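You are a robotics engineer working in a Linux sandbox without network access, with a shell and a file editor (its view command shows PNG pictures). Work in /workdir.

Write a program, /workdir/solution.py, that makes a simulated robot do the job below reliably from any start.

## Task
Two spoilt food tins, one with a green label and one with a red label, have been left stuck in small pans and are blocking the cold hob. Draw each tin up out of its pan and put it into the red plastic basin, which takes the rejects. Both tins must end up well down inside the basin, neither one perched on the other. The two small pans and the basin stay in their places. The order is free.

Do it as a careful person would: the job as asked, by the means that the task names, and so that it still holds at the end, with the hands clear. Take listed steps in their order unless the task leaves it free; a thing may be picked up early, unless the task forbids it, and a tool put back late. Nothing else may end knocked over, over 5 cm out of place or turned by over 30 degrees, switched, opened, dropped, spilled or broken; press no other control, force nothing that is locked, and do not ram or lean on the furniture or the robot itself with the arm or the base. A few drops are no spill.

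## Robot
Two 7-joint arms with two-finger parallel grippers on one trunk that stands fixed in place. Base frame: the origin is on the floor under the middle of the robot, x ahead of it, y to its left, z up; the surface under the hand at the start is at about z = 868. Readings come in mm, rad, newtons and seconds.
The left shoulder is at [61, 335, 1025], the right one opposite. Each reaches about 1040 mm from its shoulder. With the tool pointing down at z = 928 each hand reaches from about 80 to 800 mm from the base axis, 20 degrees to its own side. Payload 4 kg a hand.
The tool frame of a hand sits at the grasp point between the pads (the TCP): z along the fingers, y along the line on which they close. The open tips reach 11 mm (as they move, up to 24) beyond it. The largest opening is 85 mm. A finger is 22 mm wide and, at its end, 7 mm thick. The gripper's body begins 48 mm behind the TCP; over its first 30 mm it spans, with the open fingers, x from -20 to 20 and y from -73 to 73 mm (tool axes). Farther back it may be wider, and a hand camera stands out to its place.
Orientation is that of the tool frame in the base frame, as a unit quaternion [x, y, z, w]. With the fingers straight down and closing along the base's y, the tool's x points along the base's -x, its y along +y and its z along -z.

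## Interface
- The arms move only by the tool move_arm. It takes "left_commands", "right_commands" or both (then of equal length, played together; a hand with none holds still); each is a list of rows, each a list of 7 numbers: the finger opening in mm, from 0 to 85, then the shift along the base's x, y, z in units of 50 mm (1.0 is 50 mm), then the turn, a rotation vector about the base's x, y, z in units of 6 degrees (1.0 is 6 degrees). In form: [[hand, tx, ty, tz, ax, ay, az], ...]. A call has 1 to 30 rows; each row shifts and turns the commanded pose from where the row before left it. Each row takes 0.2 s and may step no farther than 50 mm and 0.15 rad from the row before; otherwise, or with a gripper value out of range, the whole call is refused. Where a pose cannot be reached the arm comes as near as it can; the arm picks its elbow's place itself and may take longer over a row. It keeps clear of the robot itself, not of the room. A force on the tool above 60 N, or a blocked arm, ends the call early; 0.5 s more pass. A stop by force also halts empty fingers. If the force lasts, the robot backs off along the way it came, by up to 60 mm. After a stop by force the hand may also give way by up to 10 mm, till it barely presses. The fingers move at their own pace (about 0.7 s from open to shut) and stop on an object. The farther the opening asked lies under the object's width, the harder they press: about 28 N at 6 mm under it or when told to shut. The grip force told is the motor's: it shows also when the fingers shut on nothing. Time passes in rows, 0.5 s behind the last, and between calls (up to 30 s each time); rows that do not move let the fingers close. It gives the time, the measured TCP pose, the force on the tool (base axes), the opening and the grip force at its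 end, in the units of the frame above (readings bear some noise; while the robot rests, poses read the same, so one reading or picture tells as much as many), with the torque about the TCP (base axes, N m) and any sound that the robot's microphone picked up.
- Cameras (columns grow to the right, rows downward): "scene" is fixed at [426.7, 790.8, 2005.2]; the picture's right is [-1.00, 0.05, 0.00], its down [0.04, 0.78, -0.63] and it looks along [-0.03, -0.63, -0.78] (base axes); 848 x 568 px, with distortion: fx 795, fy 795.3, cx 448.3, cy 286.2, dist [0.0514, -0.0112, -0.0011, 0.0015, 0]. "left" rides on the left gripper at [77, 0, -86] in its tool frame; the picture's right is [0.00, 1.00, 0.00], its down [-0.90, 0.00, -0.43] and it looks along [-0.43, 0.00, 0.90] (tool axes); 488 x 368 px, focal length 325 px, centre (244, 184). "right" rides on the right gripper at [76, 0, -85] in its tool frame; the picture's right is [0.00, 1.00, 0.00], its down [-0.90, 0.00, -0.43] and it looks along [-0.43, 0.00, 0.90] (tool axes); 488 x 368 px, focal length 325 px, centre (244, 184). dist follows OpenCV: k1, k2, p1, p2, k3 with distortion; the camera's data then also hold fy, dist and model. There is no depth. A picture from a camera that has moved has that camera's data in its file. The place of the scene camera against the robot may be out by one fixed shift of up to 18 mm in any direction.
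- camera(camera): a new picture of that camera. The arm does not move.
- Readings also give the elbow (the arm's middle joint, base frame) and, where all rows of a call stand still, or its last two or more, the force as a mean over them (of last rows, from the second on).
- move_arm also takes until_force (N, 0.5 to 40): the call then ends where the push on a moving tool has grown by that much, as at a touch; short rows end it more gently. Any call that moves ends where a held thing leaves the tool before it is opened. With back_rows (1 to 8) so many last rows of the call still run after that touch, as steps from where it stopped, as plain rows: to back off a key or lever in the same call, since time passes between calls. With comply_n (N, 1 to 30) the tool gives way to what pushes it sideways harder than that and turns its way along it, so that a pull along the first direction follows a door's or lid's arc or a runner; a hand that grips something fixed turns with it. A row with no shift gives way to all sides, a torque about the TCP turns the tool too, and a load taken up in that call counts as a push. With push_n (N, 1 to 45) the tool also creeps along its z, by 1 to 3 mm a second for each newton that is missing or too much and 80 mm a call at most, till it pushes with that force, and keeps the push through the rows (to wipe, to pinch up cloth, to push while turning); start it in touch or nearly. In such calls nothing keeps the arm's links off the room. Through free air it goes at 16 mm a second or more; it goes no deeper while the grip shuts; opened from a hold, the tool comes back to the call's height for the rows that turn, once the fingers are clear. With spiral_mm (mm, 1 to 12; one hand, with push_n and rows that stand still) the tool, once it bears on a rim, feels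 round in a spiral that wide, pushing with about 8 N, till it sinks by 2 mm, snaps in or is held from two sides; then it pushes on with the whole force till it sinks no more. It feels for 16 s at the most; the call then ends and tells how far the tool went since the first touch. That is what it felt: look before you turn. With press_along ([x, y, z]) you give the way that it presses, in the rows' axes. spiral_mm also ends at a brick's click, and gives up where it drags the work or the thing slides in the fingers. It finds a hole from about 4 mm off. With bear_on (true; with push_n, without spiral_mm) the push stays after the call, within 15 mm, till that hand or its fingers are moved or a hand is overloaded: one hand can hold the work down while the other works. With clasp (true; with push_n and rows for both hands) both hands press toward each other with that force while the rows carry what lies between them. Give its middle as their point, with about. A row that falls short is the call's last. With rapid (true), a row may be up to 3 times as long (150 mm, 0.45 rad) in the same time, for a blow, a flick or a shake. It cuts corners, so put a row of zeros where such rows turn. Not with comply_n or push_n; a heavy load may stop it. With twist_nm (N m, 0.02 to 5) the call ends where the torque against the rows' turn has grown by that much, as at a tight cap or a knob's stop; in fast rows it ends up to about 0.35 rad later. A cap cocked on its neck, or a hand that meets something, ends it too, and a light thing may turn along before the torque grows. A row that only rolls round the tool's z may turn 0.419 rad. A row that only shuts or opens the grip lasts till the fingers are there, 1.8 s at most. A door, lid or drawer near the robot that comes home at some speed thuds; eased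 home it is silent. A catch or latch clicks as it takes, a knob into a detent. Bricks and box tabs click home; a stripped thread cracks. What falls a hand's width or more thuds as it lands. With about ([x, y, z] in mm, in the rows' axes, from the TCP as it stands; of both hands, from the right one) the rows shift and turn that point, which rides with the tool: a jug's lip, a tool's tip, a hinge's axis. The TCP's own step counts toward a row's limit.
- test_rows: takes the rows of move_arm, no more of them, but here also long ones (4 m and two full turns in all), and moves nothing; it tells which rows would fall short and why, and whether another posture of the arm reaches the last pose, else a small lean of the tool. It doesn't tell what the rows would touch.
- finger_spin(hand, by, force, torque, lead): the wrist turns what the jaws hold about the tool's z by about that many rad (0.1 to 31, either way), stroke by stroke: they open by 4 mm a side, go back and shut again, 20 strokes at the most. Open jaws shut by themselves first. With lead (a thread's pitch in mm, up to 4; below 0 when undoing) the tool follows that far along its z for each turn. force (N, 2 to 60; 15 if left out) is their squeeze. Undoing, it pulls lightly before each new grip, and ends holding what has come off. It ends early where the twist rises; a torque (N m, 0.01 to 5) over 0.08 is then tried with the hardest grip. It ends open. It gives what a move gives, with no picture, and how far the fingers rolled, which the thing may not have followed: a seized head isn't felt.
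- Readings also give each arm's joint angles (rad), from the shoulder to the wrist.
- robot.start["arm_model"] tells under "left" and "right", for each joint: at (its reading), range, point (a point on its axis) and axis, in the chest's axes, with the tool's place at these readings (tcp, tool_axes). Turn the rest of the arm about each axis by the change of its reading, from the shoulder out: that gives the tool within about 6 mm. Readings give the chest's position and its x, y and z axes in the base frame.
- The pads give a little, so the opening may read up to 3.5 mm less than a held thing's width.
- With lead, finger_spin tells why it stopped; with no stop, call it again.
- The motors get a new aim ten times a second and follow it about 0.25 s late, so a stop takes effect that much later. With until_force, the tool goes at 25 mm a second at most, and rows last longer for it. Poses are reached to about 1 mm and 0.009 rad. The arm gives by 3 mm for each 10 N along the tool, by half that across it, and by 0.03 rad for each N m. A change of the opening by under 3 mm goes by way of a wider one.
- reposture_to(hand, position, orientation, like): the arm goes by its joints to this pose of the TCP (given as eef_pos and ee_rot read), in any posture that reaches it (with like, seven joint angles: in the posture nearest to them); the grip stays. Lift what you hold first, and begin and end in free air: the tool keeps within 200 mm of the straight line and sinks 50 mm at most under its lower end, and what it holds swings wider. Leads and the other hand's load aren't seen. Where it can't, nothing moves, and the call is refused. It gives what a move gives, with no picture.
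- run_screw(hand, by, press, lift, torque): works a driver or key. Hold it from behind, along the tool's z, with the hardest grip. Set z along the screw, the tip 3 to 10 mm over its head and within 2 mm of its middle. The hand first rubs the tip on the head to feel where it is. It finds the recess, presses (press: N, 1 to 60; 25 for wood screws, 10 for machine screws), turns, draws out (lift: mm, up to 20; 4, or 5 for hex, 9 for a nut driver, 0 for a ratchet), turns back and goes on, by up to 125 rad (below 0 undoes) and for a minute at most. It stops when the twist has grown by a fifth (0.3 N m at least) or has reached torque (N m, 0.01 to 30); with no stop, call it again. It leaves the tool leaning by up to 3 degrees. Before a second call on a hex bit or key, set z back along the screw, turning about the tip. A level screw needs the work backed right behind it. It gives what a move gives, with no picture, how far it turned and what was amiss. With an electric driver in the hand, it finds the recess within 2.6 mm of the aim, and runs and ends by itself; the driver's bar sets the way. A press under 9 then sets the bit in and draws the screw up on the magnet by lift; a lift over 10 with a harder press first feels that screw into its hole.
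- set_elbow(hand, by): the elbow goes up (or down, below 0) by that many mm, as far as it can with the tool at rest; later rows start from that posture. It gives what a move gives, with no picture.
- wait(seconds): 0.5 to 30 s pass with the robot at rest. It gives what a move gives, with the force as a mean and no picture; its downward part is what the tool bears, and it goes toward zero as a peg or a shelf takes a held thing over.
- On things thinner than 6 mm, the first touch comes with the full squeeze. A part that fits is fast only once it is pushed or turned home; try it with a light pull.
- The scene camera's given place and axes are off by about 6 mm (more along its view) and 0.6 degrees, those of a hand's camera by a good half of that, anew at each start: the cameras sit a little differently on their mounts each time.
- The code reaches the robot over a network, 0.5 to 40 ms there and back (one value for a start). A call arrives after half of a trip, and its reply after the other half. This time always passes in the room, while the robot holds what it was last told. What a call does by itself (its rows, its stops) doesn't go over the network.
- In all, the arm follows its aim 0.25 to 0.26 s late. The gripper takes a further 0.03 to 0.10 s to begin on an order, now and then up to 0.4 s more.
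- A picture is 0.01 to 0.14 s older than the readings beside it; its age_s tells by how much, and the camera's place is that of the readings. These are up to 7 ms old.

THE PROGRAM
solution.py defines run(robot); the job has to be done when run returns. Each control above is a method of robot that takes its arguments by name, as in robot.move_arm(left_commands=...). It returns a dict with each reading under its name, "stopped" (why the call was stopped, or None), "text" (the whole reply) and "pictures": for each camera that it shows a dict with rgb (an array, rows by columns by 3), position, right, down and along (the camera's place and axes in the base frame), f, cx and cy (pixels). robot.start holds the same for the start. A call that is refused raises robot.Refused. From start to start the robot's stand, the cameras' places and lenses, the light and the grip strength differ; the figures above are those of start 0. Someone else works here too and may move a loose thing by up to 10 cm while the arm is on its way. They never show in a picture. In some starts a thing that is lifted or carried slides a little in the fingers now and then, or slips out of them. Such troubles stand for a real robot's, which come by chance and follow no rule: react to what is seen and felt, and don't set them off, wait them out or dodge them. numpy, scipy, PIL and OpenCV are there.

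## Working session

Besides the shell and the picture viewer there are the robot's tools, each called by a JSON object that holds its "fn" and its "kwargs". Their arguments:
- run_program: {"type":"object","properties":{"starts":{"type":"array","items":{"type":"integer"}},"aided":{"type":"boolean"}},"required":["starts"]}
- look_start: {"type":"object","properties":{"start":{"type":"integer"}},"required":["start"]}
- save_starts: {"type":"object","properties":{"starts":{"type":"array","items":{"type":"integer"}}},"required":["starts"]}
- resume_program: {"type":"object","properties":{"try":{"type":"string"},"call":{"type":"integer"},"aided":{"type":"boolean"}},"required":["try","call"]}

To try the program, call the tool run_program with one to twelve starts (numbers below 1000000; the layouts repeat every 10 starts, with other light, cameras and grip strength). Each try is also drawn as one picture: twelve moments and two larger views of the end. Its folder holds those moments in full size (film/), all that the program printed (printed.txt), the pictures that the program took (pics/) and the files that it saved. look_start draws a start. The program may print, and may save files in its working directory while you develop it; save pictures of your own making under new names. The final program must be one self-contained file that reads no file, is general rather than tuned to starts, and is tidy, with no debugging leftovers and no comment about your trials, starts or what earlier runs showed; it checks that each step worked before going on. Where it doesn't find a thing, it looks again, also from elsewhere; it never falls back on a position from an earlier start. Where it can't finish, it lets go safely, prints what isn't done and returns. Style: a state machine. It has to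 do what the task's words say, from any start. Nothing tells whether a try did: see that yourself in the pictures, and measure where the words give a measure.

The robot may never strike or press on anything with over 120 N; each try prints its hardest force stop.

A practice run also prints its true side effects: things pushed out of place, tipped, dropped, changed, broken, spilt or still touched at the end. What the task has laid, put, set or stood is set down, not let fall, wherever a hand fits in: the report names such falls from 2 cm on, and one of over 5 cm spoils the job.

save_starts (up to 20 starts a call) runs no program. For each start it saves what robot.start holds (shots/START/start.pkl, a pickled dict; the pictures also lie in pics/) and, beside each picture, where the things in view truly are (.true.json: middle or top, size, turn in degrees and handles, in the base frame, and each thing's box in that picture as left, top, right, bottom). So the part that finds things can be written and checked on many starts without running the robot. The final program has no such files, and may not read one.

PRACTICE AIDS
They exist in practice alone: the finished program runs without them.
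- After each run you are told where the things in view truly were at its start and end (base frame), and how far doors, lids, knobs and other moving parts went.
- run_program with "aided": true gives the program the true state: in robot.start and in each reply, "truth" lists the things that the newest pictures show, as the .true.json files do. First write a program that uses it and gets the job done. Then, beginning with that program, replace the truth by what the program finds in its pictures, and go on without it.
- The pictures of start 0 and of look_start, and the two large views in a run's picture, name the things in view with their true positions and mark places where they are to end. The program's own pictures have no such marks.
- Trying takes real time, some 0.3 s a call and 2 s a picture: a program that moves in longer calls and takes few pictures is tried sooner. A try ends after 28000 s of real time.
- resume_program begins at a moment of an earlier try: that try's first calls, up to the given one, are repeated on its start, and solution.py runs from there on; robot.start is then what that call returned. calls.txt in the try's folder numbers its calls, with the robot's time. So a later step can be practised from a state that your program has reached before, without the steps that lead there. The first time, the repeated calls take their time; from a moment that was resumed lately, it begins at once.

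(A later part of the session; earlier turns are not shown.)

View /workdir/runs/002_start0/film.png

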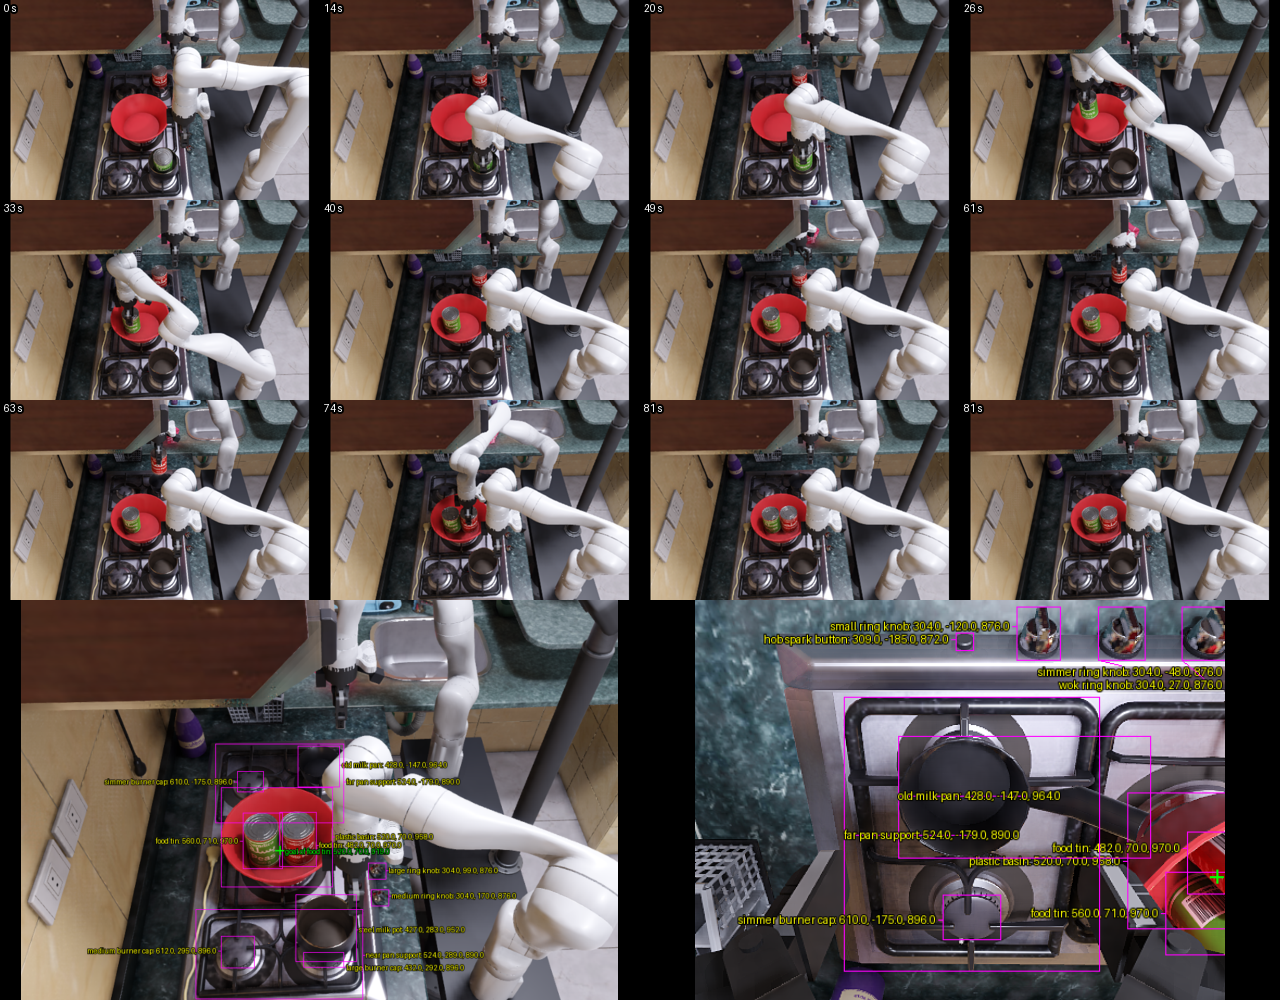

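```bash
cd /workdir; cat > grid.py <<'E'
import sys,glob,numpy as np,cv2
from PIL import Image
def grid(ims,out,cols=4,size=(488,368),names=None):
    ims=[cv2.resize(np.ascontiguousarray(i),size,interpolation=cv2.INTER_AREA) for i in ims]
    if names:
        for i,n in zip(ims,names): cv2.putText(i,str(n),(3,14),0,0.45,(255,255,0),1)
    while len(ims)%cols: ims.append(np.zeros_like(ims[0]))
    Image.fromarray(np.vstack([np.hstack(ims[i:i+cols]) for i in range(0,len(ims),cols)])).save(out)
if __name__=='__main__':
    fs=sys.argv[3:]
    grid([np.array(Image.open(f).convert('RGB')) for f in fs],sys.argv[1],int(sys.argv[2]),names=[f.replace('runs/','').replace('pics/','') for f in fs])
E
python3 grid.py v/a.png 4 runs/002_start0/pics/{003,005,010,014,021,024,029,033}_left.png runs/002_start0/pics/{039,041,046,050,057,060,065,069}_right.png
```

```text
(no output)
```

View /workdir/v/a.png

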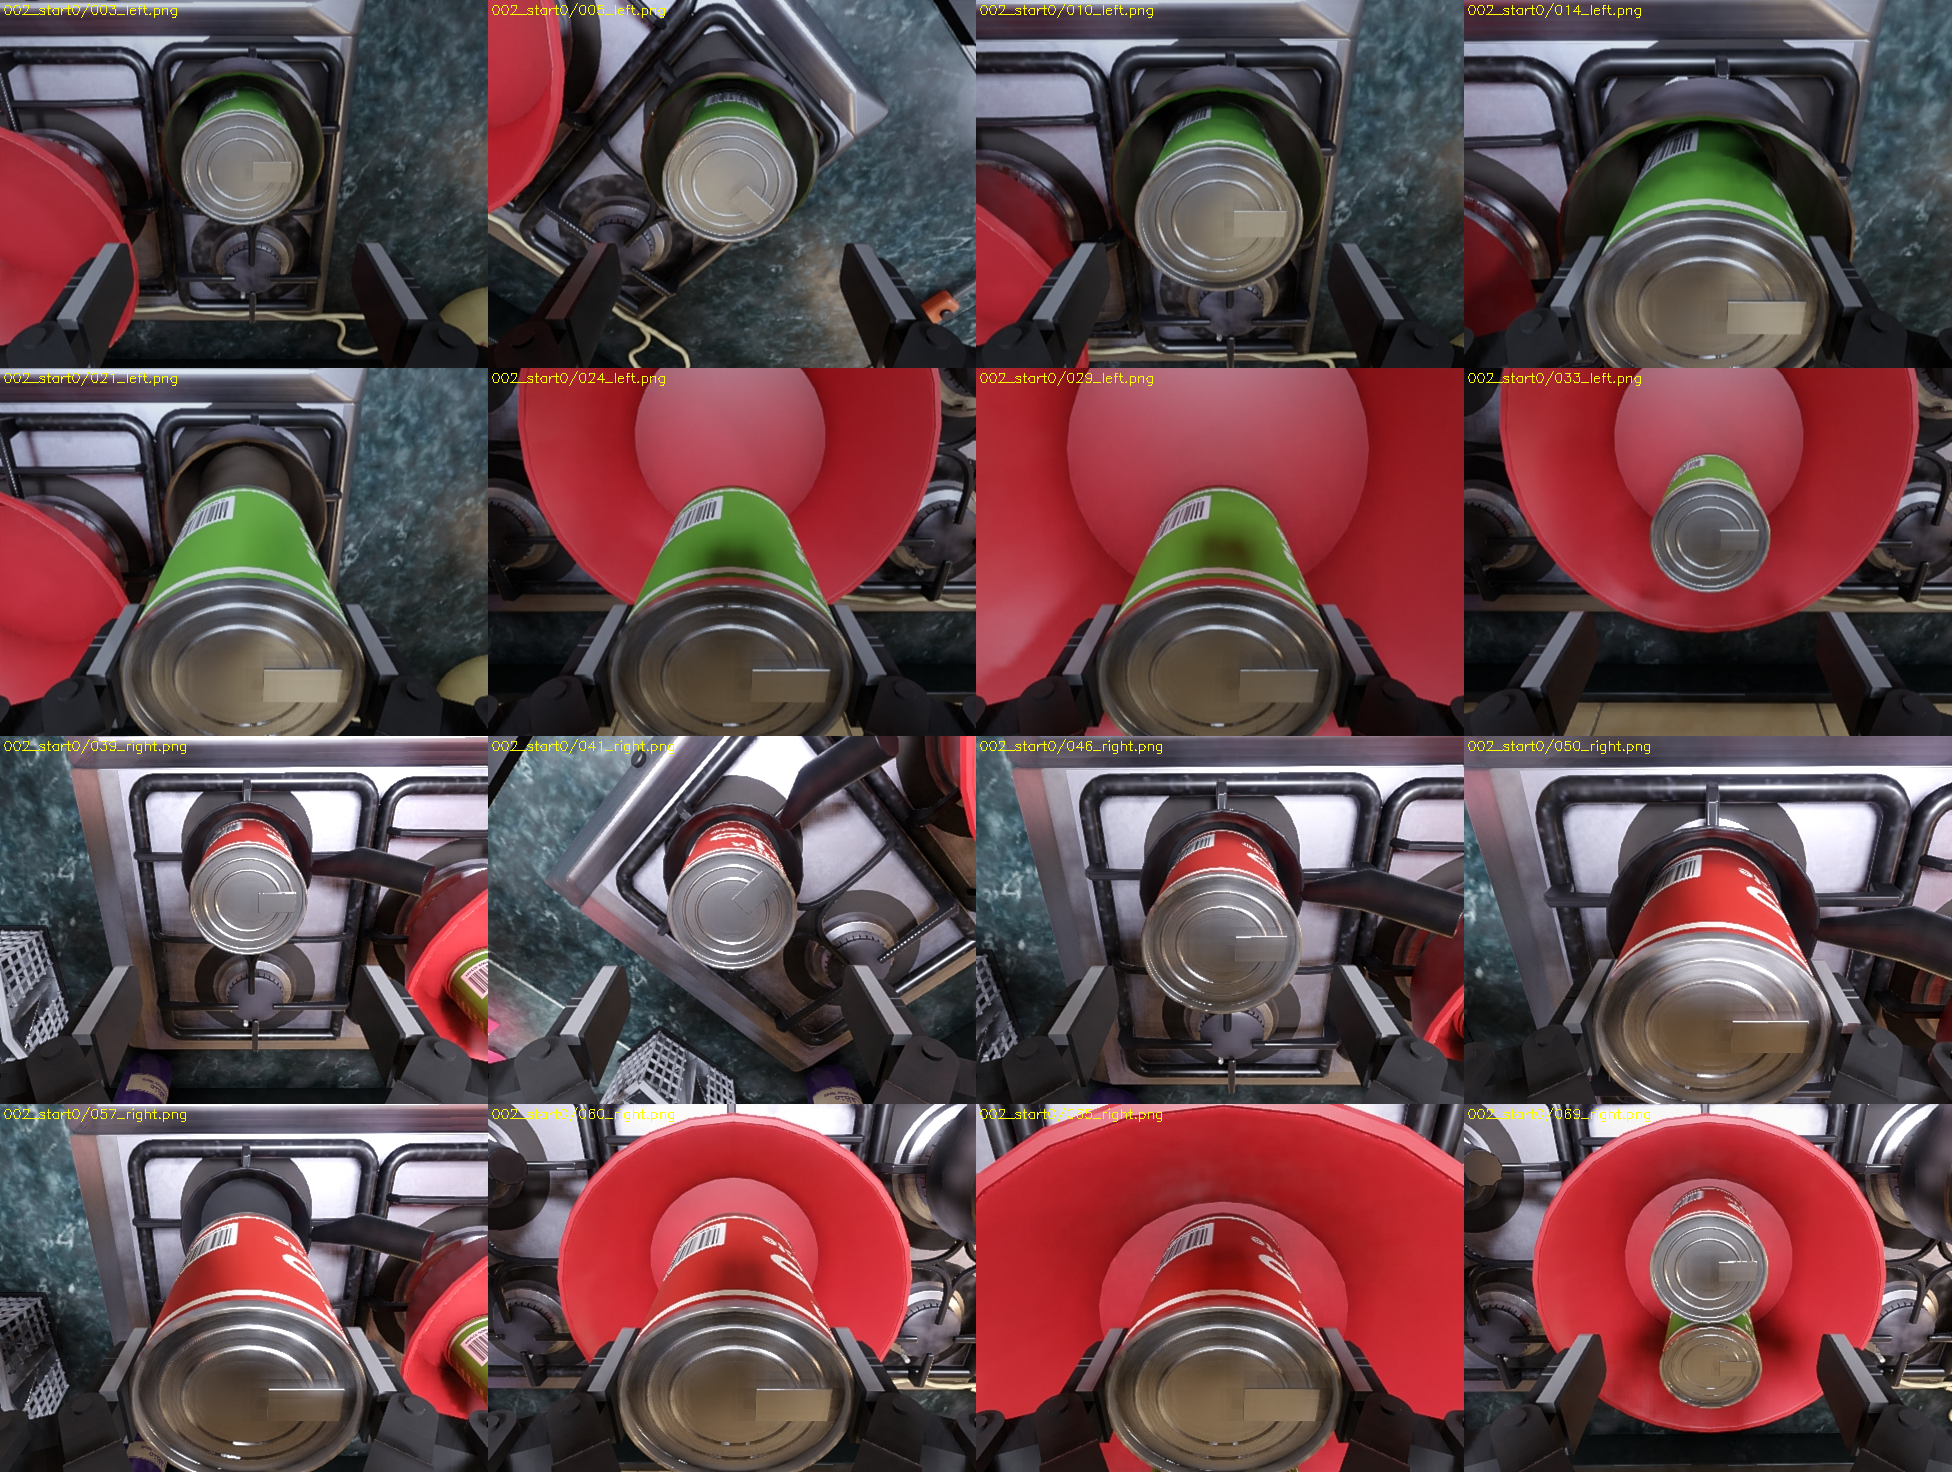

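```bash
cd /workdir; cat > solution.py <<'E'
import numpy as np, pickle, cv2
from scipy.spatial.transform import Rotation as Rot
DOWN=Rot.from_quat([0,1,0,0])
class B:
    def __init__(s,robot):
        s.r=robot; s.last=robot.start; s.grip={'left':85,'right':85}; s.log=[]; s.T={}; s.n=0
        s.note(robot.start)
    def note(s,r):
        s.last={**s.last,**r}
        tr=r.get('truth',[]) or []
        tins=[t for t in tr if t['name']=='food tin']
        new={t['name']:t for t in tr if 'basin' in t['name'] or 'milk' in t['name']}
        if len(tins)==2: new['left'],new['right']=tins
        elif len(tins)==1: print('      one tin',tins[0]['centre'],tins[0]['tilt'])
        for k,t in new.items():
            o=s.T.get(k)
            if o is None or np.abs(np.subtract(o['centre'],t['centre'])).max()>1 or o['tilt']!=t['tilt']:
                print('      T',k,t['centre'],t['yaw'],t['tilt'], np.round(np.array(t['centre'])-s.pos(k)) if k in s.grip else '')
            s.T[k]=t
    def c(s,k): return np.array(s.T[k]['centre'])
    def pic(s,cam,tag):
        r=s.r.camera(camera=cam); s.note(r); p=dict(r['pictures'][cam]); p['png']=cv2.imencode('.png',p.pop('rgb'))[1]
        s.n+=1
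        pickle.dump(dict(pic=p,cam=cam,tag=tag,T=dict(s.T),read={k:v for k,v in s.last.items() if k.startswith(('left_','right_'))}),open(f'd{s.n:03d}_{cam}_{tag}.pkl','wb'))
    def pos(s,h): return np.array(s.last[h+'_eef_pos'])
    def go(s,h,p,yaw=0,step=30,grip=None,hold=0,**kw):
        if grip is not None: s.grip[h]=grip
        d=np.array(p)-s.pos(h); rv=(Rot.from_euler('z',yaw,degrees=True)*DOWN*Rot.from_quat(s.last[h+'_ee_rot']).inv()).as_rotvec()
        n=int(max(1,np.ceil(np.linalg.norm(d)/step),np.ceil(np.linalg.norm(rv)/0.14)))
        rows=[[s.grip[h],*(d/n/50),*(np.degrees(rv)/n/6)]]*n+[[s.grip[h],0,0,0,0,0,0]]*hold
        r=s.r.move_arm(**{h+'_commands':[[float(x) for x in q] for q in rows]},**kw)
        print(h,np.round(p),'t',r['time_s'],r[h+'_eef_pos'],'F',r[h+'_wrist_force'],'w',r[h+'_grip_width'],r[h+'_grip_force'],r['stopped'],r['text'].split('chest axes')[1].split('\n')[1:],[k for k in r if k not in s.last])
        s.note(r); return r
def run(robot):
    b=B(robot)
    for h in b.grip:
        p=b.pos(h); r=b.go(h,[p[0],p[1],1120])
        b.go(h,[330,330 if h=='left' else -330,1120])
    b.pic('scene','parked')
    for h,dx in (('left',-38.5),('right',38.5)):
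      for attempt in range(3):
        if b.T[h]['tilt']>10: break
        c=b.c(h); b.go(h,[c[0],c[1],1120],grip=85); b.pic(h,'look')
        c=b.c(h); y=80 if h=='left' else -80
        b.go(h,[c[0],c[1],1080],yaw=y); b.pic(h,'yaw')
        for k in range(3):
            c=b.c(h); b.go(h,[c[0],c[1],1060]); b.pic(h,'low')
            if np.linalg.norm(c-b.c(h))<2: break
        b.go(h,[c[0],c[1],c[2]+30],until_force=8,step=10)
        b.go(h,b.pos(h),grip=0,hold=4); b.pic(h,'grip')
        r=b.go(h,[c[0],c[1],1120],step=20,hold=3); b.pic(h,'lifted')
        bas=b.c('plastic basin')
        if not r['stopped'] and r[h+'_grip_width']>60:
            r=b.go(h,[bas[0]+dx,bas[1],1120],hold=3); b.pic(h,'over'); b.pic('scene','over')
        if r['stopped'] or r[h+'_grip_width']<60:
            b.note(robot.wait(seconds=2)); p=b.pos(h); b.go(h,[p[0],p[1],1120],grip=85); b.pic(h,'lost'); b.pic('scene','lost'); continue
        bas=b.c('plastic basin')
        b.go(h,[bas[0]+dx,bas[1],1120])
        b.go(h,[bas[0]+dx,bas[1],1030],hold=3,until_force=5,step=10); b.pic(h,'inside')
        r=b.go(h,[bas[0]+dx,bas[1],990],until_force=4,step=3)
        b.go(h,b.pos(h),grip=85,hold=4)
        b.go(h,[bas[0]+dx,bas[1],1120]);b.pic(h,'placed')
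        break
      b.go(h,[330,330 if h=='left' else -330,1120]); b.pic('scene','after')
E
cp solution.py aided_collect.py
```

```text
(no output)
```

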